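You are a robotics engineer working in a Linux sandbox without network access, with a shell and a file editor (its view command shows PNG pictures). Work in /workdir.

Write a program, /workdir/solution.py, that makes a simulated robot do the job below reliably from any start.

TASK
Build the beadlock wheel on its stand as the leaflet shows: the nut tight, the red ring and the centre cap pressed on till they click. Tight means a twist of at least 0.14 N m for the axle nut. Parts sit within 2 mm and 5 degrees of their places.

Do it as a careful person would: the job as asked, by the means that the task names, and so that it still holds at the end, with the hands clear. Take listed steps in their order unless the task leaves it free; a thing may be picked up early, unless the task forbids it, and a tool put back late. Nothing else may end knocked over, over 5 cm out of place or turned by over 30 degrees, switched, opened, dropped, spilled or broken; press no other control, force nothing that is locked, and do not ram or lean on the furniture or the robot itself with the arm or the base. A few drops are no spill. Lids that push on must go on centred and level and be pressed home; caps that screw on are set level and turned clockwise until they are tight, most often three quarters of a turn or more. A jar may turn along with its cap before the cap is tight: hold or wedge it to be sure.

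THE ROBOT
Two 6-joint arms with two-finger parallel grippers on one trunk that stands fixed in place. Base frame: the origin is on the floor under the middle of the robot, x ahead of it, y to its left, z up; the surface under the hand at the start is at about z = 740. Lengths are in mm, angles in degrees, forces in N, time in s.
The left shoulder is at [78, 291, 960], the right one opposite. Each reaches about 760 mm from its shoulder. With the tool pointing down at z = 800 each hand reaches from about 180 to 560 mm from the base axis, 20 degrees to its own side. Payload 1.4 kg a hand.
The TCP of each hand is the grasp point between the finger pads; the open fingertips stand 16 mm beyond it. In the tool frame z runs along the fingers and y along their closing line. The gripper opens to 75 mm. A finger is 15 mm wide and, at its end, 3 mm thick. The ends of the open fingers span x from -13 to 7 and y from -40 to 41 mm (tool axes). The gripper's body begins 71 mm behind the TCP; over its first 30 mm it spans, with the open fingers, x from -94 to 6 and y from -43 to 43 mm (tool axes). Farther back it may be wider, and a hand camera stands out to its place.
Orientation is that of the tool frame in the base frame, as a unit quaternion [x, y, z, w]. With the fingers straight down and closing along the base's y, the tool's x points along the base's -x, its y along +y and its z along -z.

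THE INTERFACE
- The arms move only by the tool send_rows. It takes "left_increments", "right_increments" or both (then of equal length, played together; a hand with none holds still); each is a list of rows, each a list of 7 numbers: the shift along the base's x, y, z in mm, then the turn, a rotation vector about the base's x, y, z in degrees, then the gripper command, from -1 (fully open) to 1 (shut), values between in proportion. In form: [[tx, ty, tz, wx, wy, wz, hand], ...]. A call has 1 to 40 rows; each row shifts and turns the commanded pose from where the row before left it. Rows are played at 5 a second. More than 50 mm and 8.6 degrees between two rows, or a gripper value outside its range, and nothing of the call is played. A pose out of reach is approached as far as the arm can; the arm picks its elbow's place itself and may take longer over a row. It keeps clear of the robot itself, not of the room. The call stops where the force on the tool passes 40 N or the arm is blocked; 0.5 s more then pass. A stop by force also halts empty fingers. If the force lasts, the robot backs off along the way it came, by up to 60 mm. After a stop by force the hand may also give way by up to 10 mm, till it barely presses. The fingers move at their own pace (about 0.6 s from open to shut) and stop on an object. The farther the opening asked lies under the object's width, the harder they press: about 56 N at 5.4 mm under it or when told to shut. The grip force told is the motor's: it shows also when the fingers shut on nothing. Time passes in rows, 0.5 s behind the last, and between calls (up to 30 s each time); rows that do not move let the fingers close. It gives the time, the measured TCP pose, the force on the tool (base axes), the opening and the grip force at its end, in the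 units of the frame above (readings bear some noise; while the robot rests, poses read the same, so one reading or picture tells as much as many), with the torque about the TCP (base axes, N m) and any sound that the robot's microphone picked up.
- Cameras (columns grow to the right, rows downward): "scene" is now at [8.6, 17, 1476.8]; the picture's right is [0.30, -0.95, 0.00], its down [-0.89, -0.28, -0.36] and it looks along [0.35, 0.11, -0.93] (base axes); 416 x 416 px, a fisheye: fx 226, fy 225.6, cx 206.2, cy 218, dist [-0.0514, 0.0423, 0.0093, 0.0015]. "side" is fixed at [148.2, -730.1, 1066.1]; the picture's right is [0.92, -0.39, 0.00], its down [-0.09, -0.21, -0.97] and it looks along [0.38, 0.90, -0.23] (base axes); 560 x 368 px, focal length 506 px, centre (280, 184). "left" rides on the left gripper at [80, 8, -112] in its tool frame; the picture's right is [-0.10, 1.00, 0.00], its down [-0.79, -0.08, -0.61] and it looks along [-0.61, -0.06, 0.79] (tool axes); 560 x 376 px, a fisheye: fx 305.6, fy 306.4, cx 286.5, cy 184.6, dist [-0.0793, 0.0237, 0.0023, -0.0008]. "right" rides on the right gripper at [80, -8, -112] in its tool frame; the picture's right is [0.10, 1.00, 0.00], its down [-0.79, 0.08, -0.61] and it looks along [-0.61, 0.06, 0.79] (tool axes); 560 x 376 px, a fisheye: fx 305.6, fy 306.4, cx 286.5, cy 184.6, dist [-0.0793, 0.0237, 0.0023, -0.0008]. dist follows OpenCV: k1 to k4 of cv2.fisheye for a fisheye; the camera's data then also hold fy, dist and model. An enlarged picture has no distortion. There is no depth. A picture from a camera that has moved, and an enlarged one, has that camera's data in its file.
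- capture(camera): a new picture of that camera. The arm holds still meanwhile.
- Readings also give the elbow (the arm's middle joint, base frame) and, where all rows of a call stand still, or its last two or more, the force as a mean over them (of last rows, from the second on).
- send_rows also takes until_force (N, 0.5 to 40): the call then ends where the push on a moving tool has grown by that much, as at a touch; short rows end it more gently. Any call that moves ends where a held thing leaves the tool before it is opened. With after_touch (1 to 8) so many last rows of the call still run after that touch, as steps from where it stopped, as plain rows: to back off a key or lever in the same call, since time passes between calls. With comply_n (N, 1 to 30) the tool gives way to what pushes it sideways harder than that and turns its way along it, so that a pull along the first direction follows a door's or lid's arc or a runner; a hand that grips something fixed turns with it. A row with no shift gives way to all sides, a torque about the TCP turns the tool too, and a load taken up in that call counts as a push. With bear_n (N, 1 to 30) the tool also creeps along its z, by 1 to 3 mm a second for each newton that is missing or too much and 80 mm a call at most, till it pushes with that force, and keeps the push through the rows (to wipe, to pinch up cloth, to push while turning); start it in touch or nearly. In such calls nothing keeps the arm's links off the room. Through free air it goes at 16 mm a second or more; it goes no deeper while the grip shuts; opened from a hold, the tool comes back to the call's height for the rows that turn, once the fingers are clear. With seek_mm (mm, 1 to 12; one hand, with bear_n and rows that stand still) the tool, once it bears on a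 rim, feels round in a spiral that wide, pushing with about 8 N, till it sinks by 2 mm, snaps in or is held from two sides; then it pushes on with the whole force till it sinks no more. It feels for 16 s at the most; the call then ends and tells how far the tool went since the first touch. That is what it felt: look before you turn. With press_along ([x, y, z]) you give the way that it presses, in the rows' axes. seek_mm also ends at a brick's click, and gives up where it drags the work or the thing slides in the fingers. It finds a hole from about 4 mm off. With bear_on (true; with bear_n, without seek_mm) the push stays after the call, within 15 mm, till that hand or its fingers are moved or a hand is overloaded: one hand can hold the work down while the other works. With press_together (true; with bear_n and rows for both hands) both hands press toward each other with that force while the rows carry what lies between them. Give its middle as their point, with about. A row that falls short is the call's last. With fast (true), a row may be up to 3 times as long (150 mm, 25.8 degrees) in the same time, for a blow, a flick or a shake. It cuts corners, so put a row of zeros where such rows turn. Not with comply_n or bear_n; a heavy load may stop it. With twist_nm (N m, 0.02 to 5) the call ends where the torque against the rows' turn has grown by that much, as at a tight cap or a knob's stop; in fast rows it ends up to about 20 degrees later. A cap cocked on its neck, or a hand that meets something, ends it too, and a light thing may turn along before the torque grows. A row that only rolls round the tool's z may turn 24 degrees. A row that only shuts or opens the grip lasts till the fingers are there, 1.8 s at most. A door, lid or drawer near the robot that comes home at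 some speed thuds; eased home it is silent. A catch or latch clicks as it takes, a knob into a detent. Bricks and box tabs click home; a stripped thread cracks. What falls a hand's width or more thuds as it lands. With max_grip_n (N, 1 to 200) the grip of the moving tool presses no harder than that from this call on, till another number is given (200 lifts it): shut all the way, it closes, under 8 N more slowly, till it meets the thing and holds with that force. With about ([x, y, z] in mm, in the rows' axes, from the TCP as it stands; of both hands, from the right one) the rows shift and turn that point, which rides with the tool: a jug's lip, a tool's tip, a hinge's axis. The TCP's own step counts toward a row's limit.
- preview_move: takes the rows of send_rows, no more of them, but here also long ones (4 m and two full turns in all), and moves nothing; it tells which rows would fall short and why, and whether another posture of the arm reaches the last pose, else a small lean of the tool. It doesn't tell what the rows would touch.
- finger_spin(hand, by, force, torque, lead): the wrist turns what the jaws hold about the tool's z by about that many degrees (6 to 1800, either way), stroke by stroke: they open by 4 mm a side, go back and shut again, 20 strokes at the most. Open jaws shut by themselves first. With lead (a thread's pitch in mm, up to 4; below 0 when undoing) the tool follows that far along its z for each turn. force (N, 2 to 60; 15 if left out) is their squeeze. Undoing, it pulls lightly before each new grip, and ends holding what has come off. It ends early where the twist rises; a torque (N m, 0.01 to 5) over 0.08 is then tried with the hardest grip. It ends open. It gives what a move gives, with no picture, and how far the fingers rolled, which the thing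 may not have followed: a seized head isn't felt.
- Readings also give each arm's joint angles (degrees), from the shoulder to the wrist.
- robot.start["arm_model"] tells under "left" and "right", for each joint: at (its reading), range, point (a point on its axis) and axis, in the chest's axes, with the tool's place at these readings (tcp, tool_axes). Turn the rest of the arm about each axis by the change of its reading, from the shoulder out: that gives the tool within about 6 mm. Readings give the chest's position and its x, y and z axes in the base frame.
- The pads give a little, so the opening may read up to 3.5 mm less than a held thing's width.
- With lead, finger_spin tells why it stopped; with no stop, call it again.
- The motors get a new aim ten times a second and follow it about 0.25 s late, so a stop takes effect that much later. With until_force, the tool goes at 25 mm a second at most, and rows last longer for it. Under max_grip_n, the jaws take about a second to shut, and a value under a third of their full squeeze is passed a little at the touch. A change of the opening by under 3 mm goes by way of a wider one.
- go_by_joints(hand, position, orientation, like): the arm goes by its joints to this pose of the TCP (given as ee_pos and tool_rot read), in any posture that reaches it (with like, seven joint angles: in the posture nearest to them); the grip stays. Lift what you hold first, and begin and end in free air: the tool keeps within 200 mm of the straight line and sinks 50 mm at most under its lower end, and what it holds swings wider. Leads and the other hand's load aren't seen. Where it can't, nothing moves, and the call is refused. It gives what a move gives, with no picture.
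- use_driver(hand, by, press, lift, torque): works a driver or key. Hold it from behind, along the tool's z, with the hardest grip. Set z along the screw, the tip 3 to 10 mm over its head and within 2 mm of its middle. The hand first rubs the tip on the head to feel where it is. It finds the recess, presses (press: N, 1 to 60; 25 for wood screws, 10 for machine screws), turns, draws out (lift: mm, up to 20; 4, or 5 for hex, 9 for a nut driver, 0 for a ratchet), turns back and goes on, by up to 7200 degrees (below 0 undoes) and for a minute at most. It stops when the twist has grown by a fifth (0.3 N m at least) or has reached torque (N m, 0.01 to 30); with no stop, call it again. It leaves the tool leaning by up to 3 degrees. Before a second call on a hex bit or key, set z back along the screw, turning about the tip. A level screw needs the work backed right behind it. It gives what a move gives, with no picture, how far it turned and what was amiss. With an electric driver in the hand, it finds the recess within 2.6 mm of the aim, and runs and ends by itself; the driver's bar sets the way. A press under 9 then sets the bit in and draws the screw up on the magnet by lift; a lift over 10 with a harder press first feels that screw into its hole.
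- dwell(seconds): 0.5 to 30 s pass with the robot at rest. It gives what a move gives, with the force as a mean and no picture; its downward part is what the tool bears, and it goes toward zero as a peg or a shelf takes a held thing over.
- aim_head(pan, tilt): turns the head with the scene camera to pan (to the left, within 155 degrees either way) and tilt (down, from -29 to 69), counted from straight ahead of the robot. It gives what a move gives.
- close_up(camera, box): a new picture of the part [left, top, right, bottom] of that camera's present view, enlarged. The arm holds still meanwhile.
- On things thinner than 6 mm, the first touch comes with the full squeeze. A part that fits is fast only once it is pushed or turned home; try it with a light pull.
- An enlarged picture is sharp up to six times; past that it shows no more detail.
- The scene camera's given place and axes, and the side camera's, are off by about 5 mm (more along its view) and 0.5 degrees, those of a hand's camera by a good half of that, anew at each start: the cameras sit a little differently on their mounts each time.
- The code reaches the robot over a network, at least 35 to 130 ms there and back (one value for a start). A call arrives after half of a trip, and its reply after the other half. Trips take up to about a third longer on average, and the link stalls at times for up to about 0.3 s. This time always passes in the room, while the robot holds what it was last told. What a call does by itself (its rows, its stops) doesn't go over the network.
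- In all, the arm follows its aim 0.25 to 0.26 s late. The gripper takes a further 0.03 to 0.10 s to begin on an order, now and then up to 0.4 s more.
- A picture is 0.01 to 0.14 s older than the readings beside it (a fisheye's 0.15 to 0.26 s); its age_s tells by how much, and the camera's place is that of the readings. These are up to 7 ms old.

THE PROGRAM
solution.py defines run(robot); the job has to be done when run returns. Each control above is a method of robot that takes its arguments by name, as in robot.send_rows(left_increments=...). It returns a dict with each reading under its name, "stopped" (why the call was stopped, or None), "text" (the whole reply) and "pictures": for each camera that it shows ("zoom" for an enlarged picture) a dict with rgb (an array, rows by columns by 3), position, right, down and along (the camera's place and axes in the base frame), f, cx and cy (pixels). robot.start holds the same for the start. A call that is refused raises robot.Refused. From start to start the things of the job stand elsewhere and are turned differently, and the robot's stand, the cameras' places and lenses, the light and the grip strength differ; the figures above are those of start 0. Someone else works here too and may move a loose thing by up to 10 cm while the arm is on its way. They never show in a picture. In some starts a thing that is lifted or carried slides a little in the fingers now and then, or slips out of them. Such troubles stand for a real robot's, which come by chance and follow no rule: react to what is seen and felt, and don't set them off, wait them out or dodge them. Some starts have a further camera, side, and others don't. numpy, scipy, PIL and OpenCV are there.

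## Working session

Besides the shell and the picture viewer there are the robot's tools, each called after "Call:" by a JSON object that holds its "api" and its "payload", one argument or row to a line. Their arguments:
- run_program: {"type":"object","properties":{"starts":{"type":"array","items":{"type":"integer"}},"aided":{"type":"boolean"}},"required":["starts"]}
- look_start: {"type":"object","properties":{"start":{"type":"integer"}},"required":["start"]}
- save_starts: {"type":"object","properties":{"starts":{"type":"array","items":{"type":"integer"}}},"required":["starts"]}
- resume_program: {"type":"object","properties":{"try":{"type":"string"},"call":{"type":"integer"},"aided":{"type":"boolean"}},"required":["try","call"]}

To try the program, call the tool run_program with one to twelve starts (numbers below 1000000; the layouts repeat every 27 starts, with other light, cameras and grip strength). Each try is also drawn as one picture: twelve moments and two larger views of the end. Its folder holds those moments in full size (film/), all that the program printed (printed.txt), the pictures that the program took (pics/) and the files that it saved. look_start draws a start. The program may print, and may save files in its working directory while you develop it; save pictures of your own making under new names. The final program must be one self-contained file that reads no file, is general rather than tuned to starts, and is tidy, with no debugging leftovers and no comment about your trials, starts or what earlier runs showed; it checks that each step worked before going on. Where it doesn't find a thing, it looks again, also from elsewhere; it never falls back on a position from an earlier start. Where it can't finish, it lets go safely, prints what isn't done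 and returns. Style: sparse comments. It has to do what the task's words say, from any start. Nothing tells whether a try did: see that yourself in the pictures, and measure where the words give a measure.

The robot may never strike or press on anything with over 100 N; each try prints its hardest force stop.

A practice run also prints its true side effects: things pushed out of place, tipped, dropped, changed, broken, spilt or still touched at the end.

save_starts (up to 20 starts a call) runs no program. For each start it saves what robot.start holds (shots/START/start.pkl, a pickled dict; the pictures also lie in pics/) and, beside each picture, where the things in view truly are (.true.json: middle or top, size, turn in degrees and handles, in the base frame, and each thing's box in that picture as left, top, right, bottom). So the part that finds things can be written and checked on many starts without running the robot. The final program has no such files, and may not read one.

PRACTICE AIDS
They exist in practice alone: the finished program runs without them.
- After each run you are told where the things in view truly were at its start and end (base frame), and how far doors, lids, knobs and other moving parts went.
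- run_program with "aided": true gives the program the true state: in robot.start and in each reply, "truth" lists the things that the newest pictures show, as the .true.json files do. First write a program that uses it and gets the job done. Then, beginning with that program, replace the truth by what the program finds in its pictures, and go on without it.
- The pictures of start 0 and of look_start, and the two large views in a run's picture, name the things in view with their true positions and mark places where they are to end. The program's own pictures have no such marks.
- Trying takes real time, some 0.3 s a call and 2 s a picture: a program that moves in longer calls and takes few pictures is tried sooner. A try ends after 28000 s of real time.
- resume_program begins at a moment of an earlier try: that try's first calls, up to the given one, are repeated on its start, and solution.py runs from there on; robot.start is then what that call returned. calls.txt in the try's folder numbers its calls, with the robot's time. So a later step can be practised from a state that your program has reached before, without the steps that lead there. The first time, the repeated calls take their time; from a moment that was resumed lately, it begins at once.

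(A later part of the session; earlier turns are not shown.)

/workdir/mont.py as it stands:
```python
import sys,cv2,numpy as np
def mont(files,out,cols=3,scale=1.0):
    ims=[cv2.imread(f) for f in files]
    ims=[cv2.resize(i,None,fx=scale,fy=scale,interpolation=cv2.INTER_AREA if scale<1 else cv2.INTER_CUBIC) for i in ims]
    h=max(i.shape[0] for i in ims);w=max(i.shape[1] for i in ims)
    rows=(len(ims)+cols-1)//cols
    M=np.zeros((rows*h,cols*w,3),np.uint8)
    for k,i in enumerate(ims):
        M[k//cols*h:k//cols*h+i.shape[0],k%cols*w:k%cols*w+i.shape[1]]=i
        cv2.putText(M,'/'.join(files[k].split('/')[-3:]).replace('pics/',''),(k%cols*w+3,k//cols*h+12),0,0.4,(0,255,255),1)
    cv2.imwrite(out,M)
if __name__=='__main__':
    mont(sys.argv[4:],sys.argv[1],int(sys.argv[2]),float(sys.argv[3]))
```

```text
truly, at the start (base frame, mm): hexagon hub middle [261.0, -179.0, 758.0], turned -118.0 degrees; back rim half middle [584.0, -115.0, 748.0], turned -93.0 degrees; brass weight ring middle [554.0, 170.0, 753.0], turned 24.0 degrees; crawler tyre middle [683.0, 8.0, 762.0], turned -125.0 degrees; front rim half middle [326.0, 20.0, 753.0], turned 3.0 degrees; axle nut middle [479.0, 119.0, 748.0], turned -32.0 degrees; beadlock ring middle [416.0, -200.0, 743.0], turned -113.0 degrees; centre cap middle [599.0, 71.0, 745.0], turned -143.0 degrees; printed bumper middle [202.0, -251.0, 749.0], turned -51.0 degrees; door middle [334.0, 687.0, 999.0], turned to 0.0 degrees (shut 0.0, open 100.0); door lever middle [538.0, 483.0, 1021.0], turned to -0.0 degrees (shut 0.0, open 40.0); wheel stand middle [481.0, -35.0, 776.0], turned -135.0 degrees; brown mailer left inner wall middle [108.0, -319.0, 741.0], turned to -0.0 degrees (shut 90.0, open 0.0); wheel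 leaflet middle [637.0, -303.0, 873.0], turned -136.0 degrees; brown mailer left lid wing middle [163.0, -490.0, 741.0], turned to 0.0 degrees (shut 90.0, open 0.0)
truly, at the end (base frame, mm): hexagon hub middle [261.0, -179.0, 758.0], turned -118.0 degrees; back rim half middle [584.0, -115.0, 748.0], turned -93.0 degrees; brass weight ring middle [554.0, 170.0, 753.0], turned 24.0 degrees; crawler tyre middle [683.0, 8.0, 762.0], turned -125.0 degrees; front rim half middle [326.0, 20.0, 753.0], turned 3.0 degrees; axle nut middle [479.0, 119.0, 748.0], turned -32.0 degrees; beadlock ring middle [416.0, -200.0, 743.0], turned -113.0 degrees; centre cap middle [599.0, 71.0, 745.0], turned -143.0 degrees; printed bumper middle [202.0, -251.0, 749.0], turned -51.0 degrees; brown mailer left lid wing middle [163.0, -490.0, 741.0], turned to 0.0 degrees (shut 90.0, open 0.0); brown mailer back wall middle [37.0, -504.0, 741.0], turned to -0.0 degrees (shut 90.0, open 0.0); door lever middle [538.0, 483.0, 1021.0], turned to -0.0 degrees (shut 0.0, open 40.0); brown mailer lid middle [93.0, -560.0, 741.0], turned to -0.0 degrees (shut 90.0, open 0.0); brown mailer middle [-20.0, -447.0, 741.0], turned -135.0 degrees; door middle [334.0, 687.0, 999.0], turned to 0.0 degrees (shut 0.0, open 100.0); brown mailer tuck flap middle [146.0, -613.0, 741.0], turned to -0.0 degrees (shut 90.0, open 0.0)
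truly, parts that move: door turns from 0 (shut) to 100 (open) degrees: 0 at the start, 0 to 0 on the way, 0 at the end; door lever turns from 0 (shut) to 40 (open) degrees: -0 at the start, -0 to -0 on the way, -0 at the end; brown mailer left inner wall turns from 90 (shut) to 0 (open) degrees: -0 at the start, -0 to -0 on the way, -0 at the end; brown mailer left lid wing turns from 90 (shut) to 0 (open) degrees: 0 at the start, 0 to 0 on the way, 0 at the end; brown mailer back wall turns from 90 (shut) to 0 (open) degrees: -0 at the start, -0 to -0 on the way, -0 at the end; brown mailer lid turns from 90 (shut) to 0 (open) degrees: -0 at the start, -0 to -0 on the way, -0 at the end; brown mailer tuck flap turns from 90 (shut) to 0 (open) degrees: -0 at the start, -0 to -0 on the way, -0 at the end
[-14.37 -14.85 115.2   79.65  90.    -0.37] None [-14.5  -15.89 115.01  79.68  89.88  -0.71]
[-14.36 -14.86 115.21  79.66  90.    -0.36] None [-13.99 -15.68 115.11  79.87  90.18  -0.2 ]

start 17: the program ran to its end; ended at 8 s after 12 calls; force stops 0; side effects: none; picture: runs/008_start17/film.png
truly, at the start (base frame, mm): hexagon hub middle [478.0, 648.0, 758.0], turned 65.0 degrees; back rim half middle [206.0, 579.0, 748.0], turned -2.0 degrees; brass weight ring middle [212.0, 435.0, 753.0], turned -135.0 degrees; crawler tyre middle [404.0, 555.0, 762.0], turned -100.0 degrees; front rim half middle [397.0, 280.0, 753.0], turned 40.0 degrees; axle nut middle [250.0, 279.0, 748.0], turned -142.0 degrees; beadlock ring middle [303.0, 153.0, 743.0], turned 15.0 degrees; centre cap middle [282.0, 225.0, 745.0], turned 132.0 degrees; printed bumper middle [320.0, 65.0, 749.0], turned -6.0 degrees; brown mailer left inner wall middle [302.0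, -49.0, 741.0], turned to -0.0 degrees (shut 90.0, open 0.0); brown mailer left wall top middle [302.0, -80.0, 741.0], turned to -0.0 degrees (shut 90.0, open 0.0); brown mailer left outer wall middle [302.0, -113.0, 741.0], turned to -0.0 degrees (shut 90.0, open 0.0); brown mailer left front ear middle [223.0, -123.0, 741.0], turned to -0.0 degrees (shut 90.0, open 0.0); brown mailer left back ear middle [381.0, -123.0, 741.0], turned to 0.0 degrees (shut 90.0, open 0.0); wheel stand middle [365.0, 415.0, 776.0], turned -90.0 degrees; brown mailer left lid wing middle [462.0, -132.0, 741.0], turned to 0.0 degrees (shut 90.0, open 0.0)
truly, at the end (base frame, mm): hexagon hub middle [478.0, 648.0, 758.0], turned 65.0 degrees; back rim half middle [206.0, 579.0, 748.0], turned -2.0 degrees; brass weight ring middle [212.0, 435.0, 753.0], turned -135.0 degrees; crawler tyre middle [404.0, 555.0, 762.0], turned -100.0 degrees; front rim half middle [397.0, 280.0, 753.0], turned 40.0 degrees; axle nut middle [250.0, 279.0, 748.0], turned -142.0 degrees; beadlock ring middle [303.0, 153.0, 743.0], turned 15.0 degrees; centre cap middle [282.0, 225.0, 745.0], turned 132.0 degrees; brown mailer right front ear middle [223.0, -337.0, 741.0], turned to -0.0 degrees (shut 90.0, open 0.0); brown mailer right outer wall middle [302.0, -348.0, 741.0], turned to -0.0 degrees (shut 90.0, open 0.0); brown mailer right wall top middle [302.0, -380.0, 741.0], turned to -0.0 degrees (shut 90.0, open 0.0); brown mailer front wall middle [222.0, -230.0, 741.0], turned to 0.0 degrees (shut 90.0, open 0.0); brown mailer right inner wall middle [302.0, -411.0, 741.0], turned to -0.0 degrees (shut 90.0, open 0.0); brown mailer middle [302.0, -230.0, 741.0], turned -90.0 degrees; wheel stand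 middle [365.0, 415.0, 776.0], turned -90.0 degrees; brown mailer right back ear middle [381.0, -338.0, 741.0], turned to 0.0 degrees (shut 90.0, open 0.0)
truly, parts that move: brown mailer left inner wall turns from 90 (shut) to 0 (open) degrees: -0 at the start, -0 to -0 on the way, -0 at the end; brown mailer left wall top turns from 90 (shut) to 0 (open) degrees: -0 at the start, -0 to -0 on the way, -0 at the end; brown mailer left outer wall turns from 90 (shut) to 0 (open) degrees: -0 at the start, -0 to -0 on the way, -0 at the end; brown mailer left front ear turns from 90 (shut) to 0 (open) degrees: -0 at the start, -0 to -0 on the way, -0 at the end; brown mailer left back ear turns from 90 (shut) to 0 (open) degrees: 0 at the start, 0 to 0 on the way, 0 at the end; brown mailer left lid wing turns from 90 (shut) to 0 (open) degrees: 0 at the start, 0 to 0 on the way, 0 at the end; brown mailer right front ear turns from 90 (shut) to 0 (open) degrees: -0 at the start, -0 to -0 on the way, -0 at the end; brown mailer right outer wall turns from 90 (shut) to 0 (open) degrees: -0 at the start, -0 to -0 on the way, -0 at the end
[-14.42 -14.83 115.17  79.66  90.    -0.43] None [-14.6  -16.01 115.32  79.8   90.06  -0.74]
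[-14.29 -14.85 115.19  79.66  90.    -0.29] None [-13.86 -15.59 115.09  79.67  90.36  -0.19]

start 18: the program ran to its end; ended at 7 s after 12 calls; force stops 0; side effects: none; picture: runs/008_start18/film.png
truly, at the start (base frame, mm): hexagon hub middle [578.0, 157.0, 758.0], turned 36.0 degrees; back rim half middle [573.0, 276.0, 748.0], turned -100.0 degrees; brass weight ring middle [392.0, 0.0, 753.0], turned -130.0 degrees; crawler tyre middle [700.0, 114.0, 762.0], turned 158.0 degrees; front rim half middle [458.0, 190.0, 753.0], turned 52.0 degrees; axle nut middle [309.0, -13.0, 748.0], turned -77.0 degrees; beadlock ring middle [375.0, -164.0, 743.0], turned -118.0 degrees; centre cap middle [470.0, -78.0, 745.0], turned -126.0 degrees; printed bumper middle [272.0, -180.0, 749.0], turned -51.0 degrees; door middle [404.0, 758.0, 999.0], turned to 0.0 degrees (shut 0.0, open 100.0); brown mailer left inner wall middle [179.0, -248.0, 741.0], turned to -0.0 degrees (shut 90.0, open 0.0); brown mailer left wall top middle [157.0, -270.0, 741.0], turned to -0.0 degrees (shut 90.0, open 0.0); door lever middle [609.0, 554.0, 1021.0], turned to -0.0 degrees (shut 0.0, open 40.0); brown mailer left outer wall middle [134.0, -293.0, 741.0], turned to -0.0 degrees (shut 90.0, open 0.0); brown mailer left back ear middle [183.0, -356.0, 741.0], turned to 0.0 degrees (shut 90.0, open 0.0); wheel stand middle [552.0, 35.0, 776.0], turned -135.0 degrees
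truly, at the end (base frame, mm): hexagon hub middle [578.0, 157.0, 758.0], turned 36.0 degrees; back rim half middle [573.0, 276.0, 748.0], turned -100.0 degrees; brass weight ring middle [392.0, 0.0, 753.0], turned -130.0 degrees; crawler tyre middle [700.0, 114.0, 762.0], turned 158.0 degrees; front rim half middle [458.0, 190.0, 753.0], turned 52.0 degrees; axle nut middle [309.0, -13.0, 748.0], turned -77.0 degrees; beadlock ring middle [375.0, -164.0, 743.0], turned -118.0 degrees; centre cap middle [470.0, -78.0, 745.0], turned -126.0 degrees; brown mailer left back ear middle [183.0, -356.0, 741.0], turned to 0.0 degrees (shut 90.0, open 0.0); brown mailer left lid wing middle [233.0, -420.0, 741.0], turned to 0.0 degrees (shut 90.0, open 0.0); brown mailer left wall top middle [157.0, -270.0, 741.0], turned to -0.0 degrees (shut 90.0, open 0.0); brown mailer left outer wall middle [134.0, -293.0, 741.0], turned to -0.0 degrees (shut 90.0, open 0.0); brown mailer left inner wall middle [179.0, -248.0, 741.0], turned to -0.0 degrees (shut 90.0, open 0.0); brown mailer back wall middle [108.0, -433.0, 741.0], turned to -0.0 degrees (shut 90.0, open 0.0); brown mailer lid middle [164.0, -489.0, 741.0], turned to -0.0 degrees (shut 90.0, open 0.0); printed bumper middle [272.0, -180.0, 749.0], turned -51.0 degrees
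truly, parts that move: door turns from 0 (shut) to 100 (open) degrees: 0 at the start, 0 to 0 on the way, 0 at the end; brown mailer left inner wall turns from 90 (shut) to 0 (open) degrees: -0 at the start, -0 to -0 on the way, -0 at the end; brown mailer left wall top turns from 90 (shut) to 0 (open) degrees: -0 at the start, -0 to -0 on the way, -0 at the end; door lever turns from 0 (shut) to 40 (open) degrees: -0 at the start, -0 to -0 on the way, -0 at the end; brown mailer left outer wall turns from 90 (shut) to 0 (open) degrees: -0 at the start, -0 to -0 on the way, -0 at the end; brown mailer left back ear turns from 90 (shut) to 0 (open) degrees: 0 at the start, 0 to 0 on the way, 0 at the end; brown mailer left lid wing turns from 90 (shut) to 0 (open) degrees: 0 at the start, 0 to 0 on the way, 0 at the end; brown mailer back wall turns from 90 (shut) to 0 (open) degrees: -0 at the start, -0 to -0 on the way, -0 at the end
[-14.39 -14.86 115.18  79.68  90.    -0.39] None [-14.32 -15.98 115.29  79.71  89.91  -0.31]
[-14.33 -14.86 115.2   79.66  90.    -0.33] None [-13.99 -15.63 114.99  79.82  90.21  -0.31]

start 22: the program ran to its end; ended at 7 s after 12 calls; force stops 0; side effects: none; picture: runs/008_start22/film.png
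truly, at the start (base frame, mm): hexagon hub middle [597.0, -124.0, 758.0], turned 75.0 degrees; back rim half middle [541.0, 33.0, 748.0], turned 73.0 degrees; brass weight ring middle [527.0, -178.0, 753.0], turned 85.0 degrees; crawler tyre middle [659.0, -40.0, 762.0], turned 108.0 degrees; front rim half middle [305.0, -286.0, 753.0], turned -6.0 degrees; axle nut middle [347.0, -223.0, 748.0], turned -106.0 degrees; beadlock ring middle [347.0, 0.0, 743.0], turned 138.0 degrees; centre cap middle [221.0, -114.0, 745.0], turned 78.0 degrees; printed bumper middle [166.0, -286.0, 749.0], turned -51.0 degrees; wheel stand middle [445.0, -71.0, 776.0], turned -135.0 degrees; wheel leaflet middle [633.0, -333.0, 873.0], turned -136.0 degrees; brown mailer left lid wing middle [127.0, -526.0, 741.0], turned to 0.0 degrees (shut 90.0, open 0.0); brown mailer back wall middle [2.0, -539.0, 741.0], turned to -0.0 degrees (shut 90.0, open 0.0)
truly, at the end (base frame, mm): hexagon hub middle [597.0, -124.0, 758.0], turned 75.0 degrees; back rim half middle [541.0, 33.0, 748.0], turned 73.0 degrees; brass weight ring middle [527.0, -178.0, 753.0], turned 85.0 degrees; crawler tyre middle [659.0, -40.0, 762.0], turned 108.0 degrees; front rim half middle [305.0, -286.0, 753.0], turned -6.0 degrees; axle nut middle [347.0, -223.0, 748.0], turned -106.0 degrees; beadlock ring middle [347.0, 0.0, 743.0], turned 138.0 degrees; centre cap middle [221.0, -114.0, 745.0], turned 78.0 degrees; printed bumper middle [166.0, -286.0, 749.0], turned -51.0 degrees; door lever middle [502.0, 448.0, 1021.0], turned to -0.0 degrees (shut 0.0, open 40.0); brown mailer left back ear middle [77.0, -462.0, 741.0], turned to 0.0 degrees (shut 90.0, open 0.0); door middle [298.0, 652.0, 999.0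], turned to 0.0 degrees (shut 0.0, open 100.0); brown mailer left lid wing middle [127.0, -526.0, 741.0], turned to 0.0 degrees (shut 90.0, open 0.0); brown mailer back wall middle [2.0, -539.0, 741.0], turned to -0.0 degrees (shut 90.0, open 0.0); brown mailer lid middle [58.0, -595.0, 741.0], turned to -0.0 degrees (shut 90.0, open 0.0); brown mailer middle [-55.0, -482.0, 741.0], turned -135.0 degrees
truly, parts that move: brown mailer left lid wing turns from 90 (shut) to 0 (open) degrees: 0 at the start, 0 to 0 on the way, 0 at the end; brown mailer back wall turns from 90 (shut) to 0 (open) degrees: -0 at the start, -0 to -0 on the way, -0 at the end; door lever turns from 0 (shut) to 40 (open) degrees: -0 at the start, -0 to -0 on the way, -0 at the end; door turns from 0 (shut) to 100 (open) degrees: 0 at the start, 0 to 0 on the way, 0 at the end; brown mailer lid turns from 90 (shut) to 0 (open) degrees: -0 at the start, -0 to -0 on the way, -0 at the end; brown mailer tuck flap turns from 90 (shut) to 0 (open) degrees: -0 at the start, -0 to -0 on the way, -0 at the end; brown mailer left back ear turns from 90 (shut) to 0 (open) degrees: 0 at the start, 0 to 0 on the way, 0 at the end
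[-14.42 -14.88 115.19  79.68  90.    -0.41] None [-14.61 -16.   115.19  79.72  90.1   -0.49]
[-14.34 -14.89 115.19  79.69  90.    -0.34] None [-14.21 -15.52 114.91  79.71  90.12  -0.41]

start 23: the program ran to its end; ended at 9 s after 12 calls; force stops 0; side effects: none; picture: runs/008_start23/film.png
truly, at the start (base frame, mm): hexagon hub middle [209.0, 9.0, 758.0], turned -139.0 degrees; back rim half middle [556.0, 168.0, 748.0], turned -150.0 degrees; brass weight ring middle [323.0, 6.0, 753.0], turned -66.0 degrees; crawler tyre middle [664.0, 99.0, 762.0], turned 27.0 degrees; front rim half middle [428.0, 185.0, 753.0], turned -87.0 degrees; axle nut middle [624.0, -30.0, 748.0], turned 155.0 degrees; beadlock ring middle [426.0, -72.0, 743.0], turned -131.0 degrees; centre cap middle [477.0, -148.0, 745.0], turned -77.0 degrees; printed bumper middle [202.0, -180.0, 749.0], turned -51.0 degrees; wheel stand middle [481.0, 35.0, 776.0], turned -135.0 degrees; brown mailer left inner wall middle [108.0, -248.0, 741.0], turned to -0.0 degrees (shut 90.0, open 0.0); wheel leaflet middle [696.0, -150.0, 873.0], turned -137.0 degrees; brown mailer left lid wing middle [163.0, -420.0, 741.0], turned to 0.0 degrees (shut 90.0, open 0.0)
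truly, at the end (base frame, mm): hexagon hub middle [209.0, 9.0, 758.0], turned -139.0 degrees; back rim half middle [556.0, 168.0, 748.0], turned -150.0 degrees; brass weight ring middle [323.0, 6.0, 753.0], turned -66.0 degrees; crawler tyre middle [664.0, 99.0, 762.0], turned 27.0 degrees; front rim half middle [428.0, 185.0, 753.0], turned -87.0 degrees; axle nut middle [624.0, -30.0, 748.0], turned 155.0 degrees; beadlock ring middle [426.0, -72.0, 743.0], turned -131.0 degrees; centre cap middle [477.0, -148.0, 745.0], turned -77.0 degrees; brown mailer left lid wing middle [163.0, -420.0, 741.0], turned to 0.0 degrees (shut 90.0, open 0.0); brown mailer left inner wall middle [108.0, -248.0, 741.0], turned to -0.0 degrees (shut 90.0, open 0.0); printed bumper middle [202.0, -180.0, 749.0], turned -51.0 degrees; brown mailer lid middle [93.0, -489.0, 741.0], turned to -0.0 degrees (shut 90.0, open 0.0); brown mailer back wall middle [37.0, -433.0, 741.0], turned to -0.0 degrees (shut 90.0, open 0.0); brown mailer tuck flap middle [146.0, -542.0, 741.0], turned to -0.0 degrees (shut 90.0, open 0.0); brown mailer middle [-20.0, -376.0, 741.0], turned -135.0 degrees; mailer leaflet middle [275.0, -671.0, 873.0], turned -135.0 degrees
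truly, parts that move: brown mailer left inner wall turns from 90 (shut) to 0 (open) degrees: -0 at the start, -0 to -0 on the way, -0 at the end; brown mailer left lid wing turns from 90 (shut) to 0 (open) degrees: 0 at the start, 0 to 0 on the way, 0 at the end; door lever turns from 0 (shut) to 40 (open) degrees: -0 at the start, -0 to -0 on the way, -0 at the end; door turns from 0 (shut) to 100 (open) degrees: 0 at the start, 0 to 0 on the way, 0 at the end; brown mailer lid turns from 90 (shut) to 0 (open) degrees: -0 at the start, -0 to -0 on the way, -0 at the end; brown mailer tuck flap turns from 90 (shut) to 0 (open) degrees: -0 at the start, -0 to -0 on the way, -0 at the end; brown mailer front wall turns from 90 (shut) to 0 (open) degrees: 0 at the start, 0 to 0 on the way, 0 at the end; brown mailer back wall turns from 90 (shut) to 0 (open) degrees: -0 at the start, -0 to -0 on the way, -0 at the end
[-14.36 -14.89 115.23  79.67  90.    -0.36] None [-14.11 -15.6  115.12  79.69  90.    -0.48]
[-14.42 -14.89 115.25  79.64  90.    -0.41] None [-14.21 -15.99 115.34  79.6   90.32  -0.41]

start 26: the program ran to its end; ended at 8 s after 12 calls; force stops 0; side effects: none; picture: runs/008_start26/film.png
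truly, at the start (base frame, mm): hexagon hub middle [520.0, -104.0, 758.0], turned 35.0 degrees; back rim half middle [616.0, -12.0, 748.0], turned -105.0 degrees; brass weight ring middle [399.0, 141.0, 753.0], turned 67.0 degrees; crawler tyre middle [579.0, 164.0, 762.0], turned 146.0 degrees; front rim half middle [408.0, -119.0, 753.0], turned -115.0 degrees; axle nut middle [359.0, 67.0, 748.0], turned -94.0 degrees; beadlock ring middle [339.0, -38.0, 743.0], turned 87.0 degrees; centre cap middle [255.0, -149.0, 745.0], turned 113.0 degrees; printed bumper middle [202.0, -180.0, 749.0], turned -51.0 degrees; wheel stand middle [481.0, 35.0, 776.0], turned -135.0 degrees; brown mailer left inner wall middle [108.0, -248.0, 741.0], turned to -0.0 degrees (shut 90.0, open 0.0); brown mailer left lid wing middle [163.0, -420.0, 741.0], turned to 0.0 degrees (shut 90.0, open 0.0); wheel leaflet middle [702.0, -186.0, 873.0], turned -125.0 degrees
truly, at the end (base frame, mm): hexagon hub middle [520.0, -104.0, 758.0], turned 35.0 degrees; back rim half middle [616.0, -12.0, 748.0], turned -105.0 degrees; brass weight ring middle [399.0, 141.0, 753.0], turned 67.0 degrees; crawler tyre middle [579.0, 164.0, 762.0], turned 146.0 degrees; front rim half middle [408.0, -119.0, 753.0], turned -115.0 degrees; axle nut middle [359.0, 67.0, 748.0], turned -94.0 degrees; beadlock ring middle [339.0, -38.0, 743.0], turned 87.0 degrees; centre cap middle [255.0, -149.0, 745.0], turned 113.0 degrees; brown mailer left lid wing middle [163.0, -420.0, 741.0], turned to 0.0 degrees (shut 90.0, open 0.0); brown mailer left inner wall middle [108.0, -248.0, 741.0], turned to -0.0 degrees (shut 90.0, open 0.0); printed bumper middle [202.0, -180.0, 749.0], turned -51.0 degrees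; brown mailer lid middle [93.0, -489.0, 741.0], turned to -0.0 degrees (shut 90.0, open 0.0); brown mailer back wall middle [37.0, -433.0, 741.0], turned to -0.0 degrees (shut 90.0, open 0.0); brown mailer tuck flap middle [146.0, -542.0, 741.0], turned to -0.0 degrees (shut 90.0, open 0.0); brown mailer middle [-20.0, -376.0, 741.0], turned -135.0 degrees; mailer leaflet middle [275.0, -671.0, 873.0], turned -135.0 degrees
truly, parts that move: brown mailer left inner wall turns from 90 (shut) to 0 (open) degrees: -0 at the start, -0 to -0 on the way, -0 at the end; brown mailer left lid wing turns from 90 (shut) to 0 (open) degrees: 0 at the start, 0 to 0 on the way, 0 at the end; door lever turns from 0 (shut) to 40 (open) degrees: -0 at the start, -0 to -0 on the way, -0 at the end; door turns from 0 (shut) to 100 (open) degrees: 0 at the start, 0 to 0 on the way, 0 at the end; brown mailer lid turns from 90 (shut) to 0 (open) degrees: -0 at the start, -0 to -0 on the way, -0 at the end; brown mailer tuck flap turns from 90 (shut) to 0 (open) degrees: -0 at the start, -0 to -0 on the way, -0 at the end; brown mailer right lid wing turns from 90 (shut) to 0 (open) degrees: 0 at the start, 0 to 0 on the way, 0 at the end; brown mailer back wall turns from 90 (shut) to 0 (open) degrees: -0 at the start, -0 to -0 on the way, -0 at the end
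[-14.42 -14.84 115.13  79.73  90.    -0.42] None [-14.41 -15.79 115.26  79.68  90.01  -0.4 ]
[-14.32 -14.87 115.14  79.73  90.    -0.32] None [-14.5  -16.03 115.15  79.75  90.2   -0.39]
```

```bash
cd /workdir; ls runs/008_start0/pics | grep png | tr '\n' ' '; python mont.py v/a.png 4 0.8 runs/008_start{0,1,2,5,8,10,11,17,18,22,23,26}/pics/004_scene.png; python mont.py v/b.png 4 0.8 runs/008_start{5,17}/pics/0{05,06,07,08,09,10,11,12}_zoom.png
```

```text
000_left.png 000_right.png 000_scene.png 000_side.png 005_scene.png 006_zoom.png 007_zoom.png 008_zoom.png 009_zoom.png 010_zoom.png 011_zoom.png 012_zoom.png 013_zoom.png [ WARN:0@0.025] global loadsave.cpp:275 findDecoder imread_('runs/008_start0/pics/004_scene.png'): can't open/read file: check file path/integrity
[ WARN:0@0.025] global loadsave.cpp:275 findDecoder imread_('runs/008_start1/pics/004_scene.png'): can't open/read file: check file path/integrity
[ WARN:0@0.025] global loadsave.cpp:275 findDecoder imread_('runs/008_start2/pics/004_scene.png'): can't open/read file: check file path/integrity
[ WARN:0@0.025] global loadsave.cpp:275 findDecoder imread_('runs/008_start5/pics/004_scene.png'): can't open/read file: check file path/integrity
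[ WARN:0@0.036] global loadsave.cpp:275 findDecoder imread_('runs/008_start10/pics/004_scene.png'): can't open/read file: check file path/integrity
[ WARN:0@0.036] global loadsave.cpp:275 findDecoder imread_('runs/008_start11/pics/004_scene.png'): can't open/read file: check file path/integrity
[ WARN:0@0.036] global loadsave.cpp:275 findDecoder imread_('runs/008_start17/pics/004_scene.png'): can't open/read file: check file path/integrity
[ WARN:0@0.036] global loadsave.cpp:275 findDecoder imread_('runs/008_start18/pics/004_scene.png'): can't open/read file: check file path/integrity
[ WARN:0@0.036] global loadsave.cpp:275 findDecoder imread_('runs/008_start22/pics/004_scene.png'): can't open/read file: check file path/integrity
[ WARN:0@0.036] global loadsave.cpp:275 findDecoder imread_('runs/008_start23/pics/004_scene.png'): can't open/read file: check file path/integrity
[ WARN:0@0.036] global loadsave.cpp:275 findDecoder imread_('runs/008_start26/pics/004_scene.png'): can't open/read file: check file path/integrity
Traceback (most recent call last):
  File "/workdir/mont.py", line 13, in <module>
    mont(sys.argv[4:],sys.argv[1],int(sys.argv[2]),float(sys.argv[3]))
    ~~~~^^^^^^^^^^^^^^^^^^^^^^^^^^^^^^^^^^^^^^^^^^^^^^^^^^^^^^^^^^^^^^
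  File "/workdir/mont.py", line 4, in mont
    ims=[cv2.resize(i,None,fx=scale,fy=scale,interpolation=cv2.INTER_AREA if scale<1 else cv2.INTER_CUBIC) for i in ims]
         ~~~~~~~~~~^^^^^^^^^^^^^^^^^^^^^^^^^^^^^^^^^^^^^^^^^^^^^^^^^^^^^^^^^^^^^^^^^^^^^^^^^^^^^^^^^^^^^^^
cv2.error: OpenCV(4.12.0) /io/opencv/modules/imgproc/src/resize.cpp:4208: error: (-215:Assertion failed) !ssize.empty() in function 'resize'

[ WARN:0@0.012] global loadsave.cpp:275 findDecoder imread_('runs/008_start5/pics/005_zoom.png'): can't open/read file: check file path/integrity
[ WARN:0@0.082] global loadsave.cpp:275 findDecoder imread_('runs/008_start17/pics/005_zoom.png'): can't open/read file: check file path/integrity
Traceback (most recent call last):
  File "/workdir/mont.py", line 13, in <module>
    mont(sys.argv[4:],sys.argv[1],int(sys.argv[2]),float(sys.argv[3]))
    ~~~~^^^^^^^^^^^^^^^^^^^^^^^^^^^^^^^^^^^^^^^^^^^^^^^^^^^^^^^^^^^^^^
  File "/workdir/mont.py", line 4, in mont
    ims=[cv2.resize(i,None,fx=scale,fy=scale,interpolation=cv2.INTER_AREA if scale<1 else cv2.INTER_CUBIC) for i in ims]
         ~~~~~~~~~~^^^^^^^^^^^^^^^^^^^^^^^^^^^^^^^^^^^^^^^^^^^^^^^^^^^^^^^^^^^^^^^^^^^^^^^^^^^^^^^^^^^^^^^
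cv2.error: OpenCV(4.12.0) /io/opencv/modules/imgproc/src/resize.cpp:4208: error: (-215:Assertion failed) !ssize.empty() in function 'resize'
```

View /workdir/v/a.png

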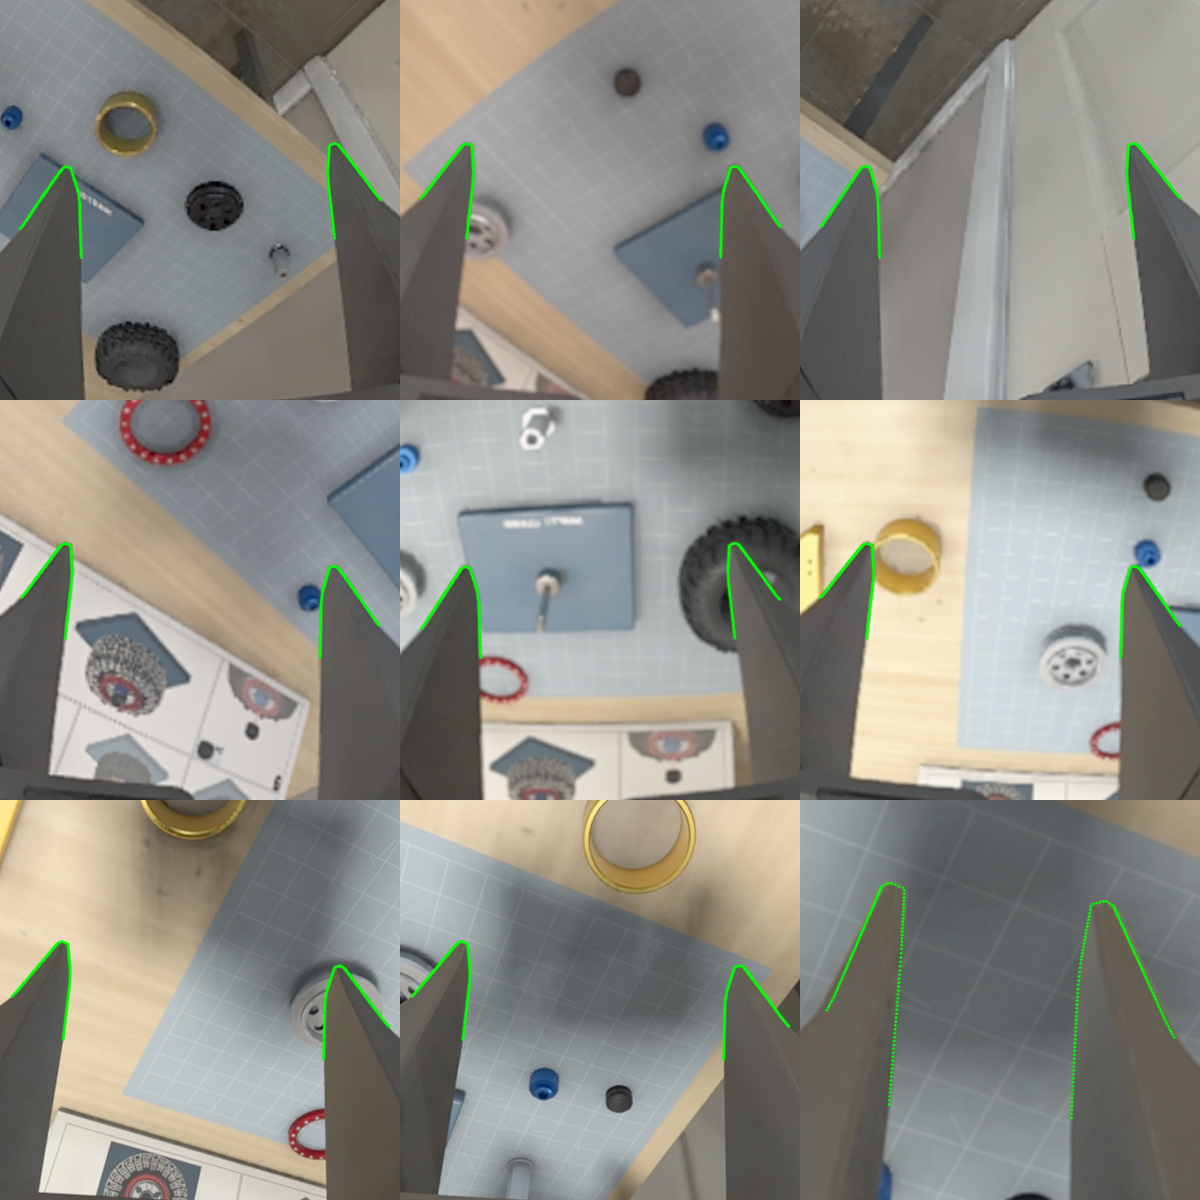

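View /workdir/v/b.png

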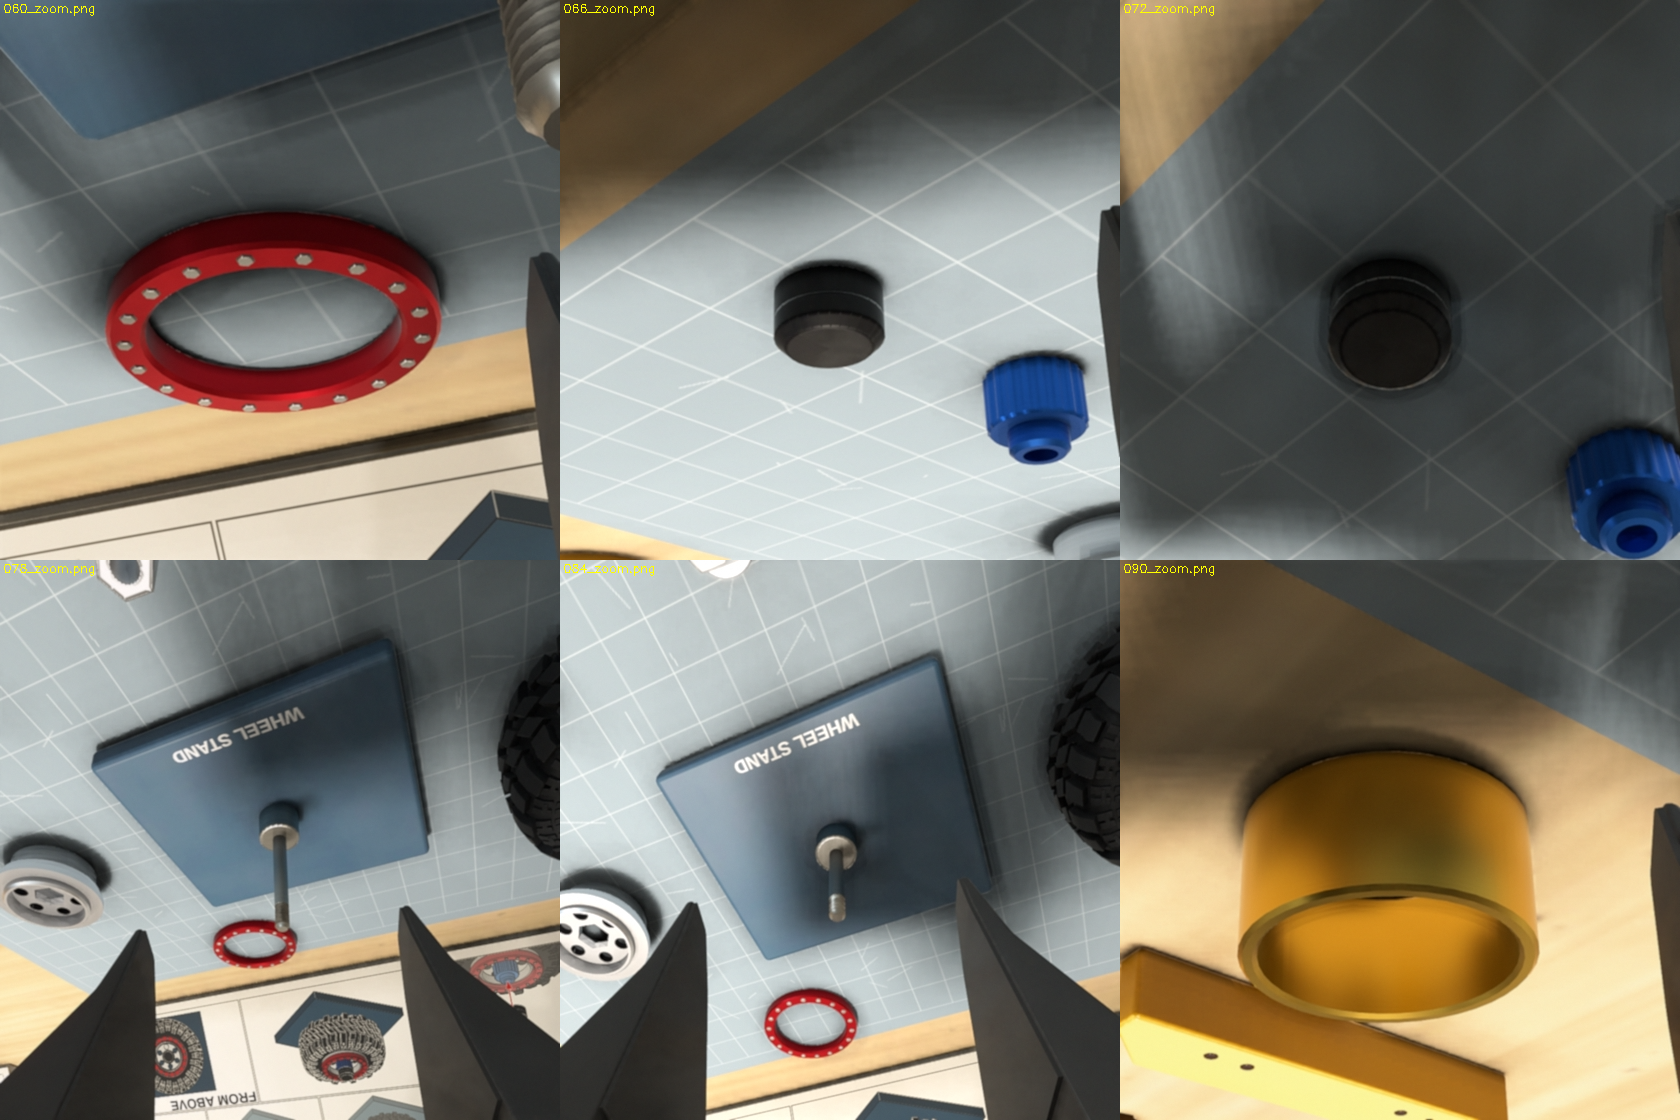

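```bash
cd /workdir && rm -f v/*.png; python mont.py v/a.png 4 0.75 $(for s in 0 1 2 5 8 10 11 17 18 22 23 26; do ls runs/008_start$s/pics/*_scene.png | tail -1; done); python mont.py v/b.png 4 0.75 runs/008_start{5,17}/pics/*_zoom.png
```

```text
(no output)
```

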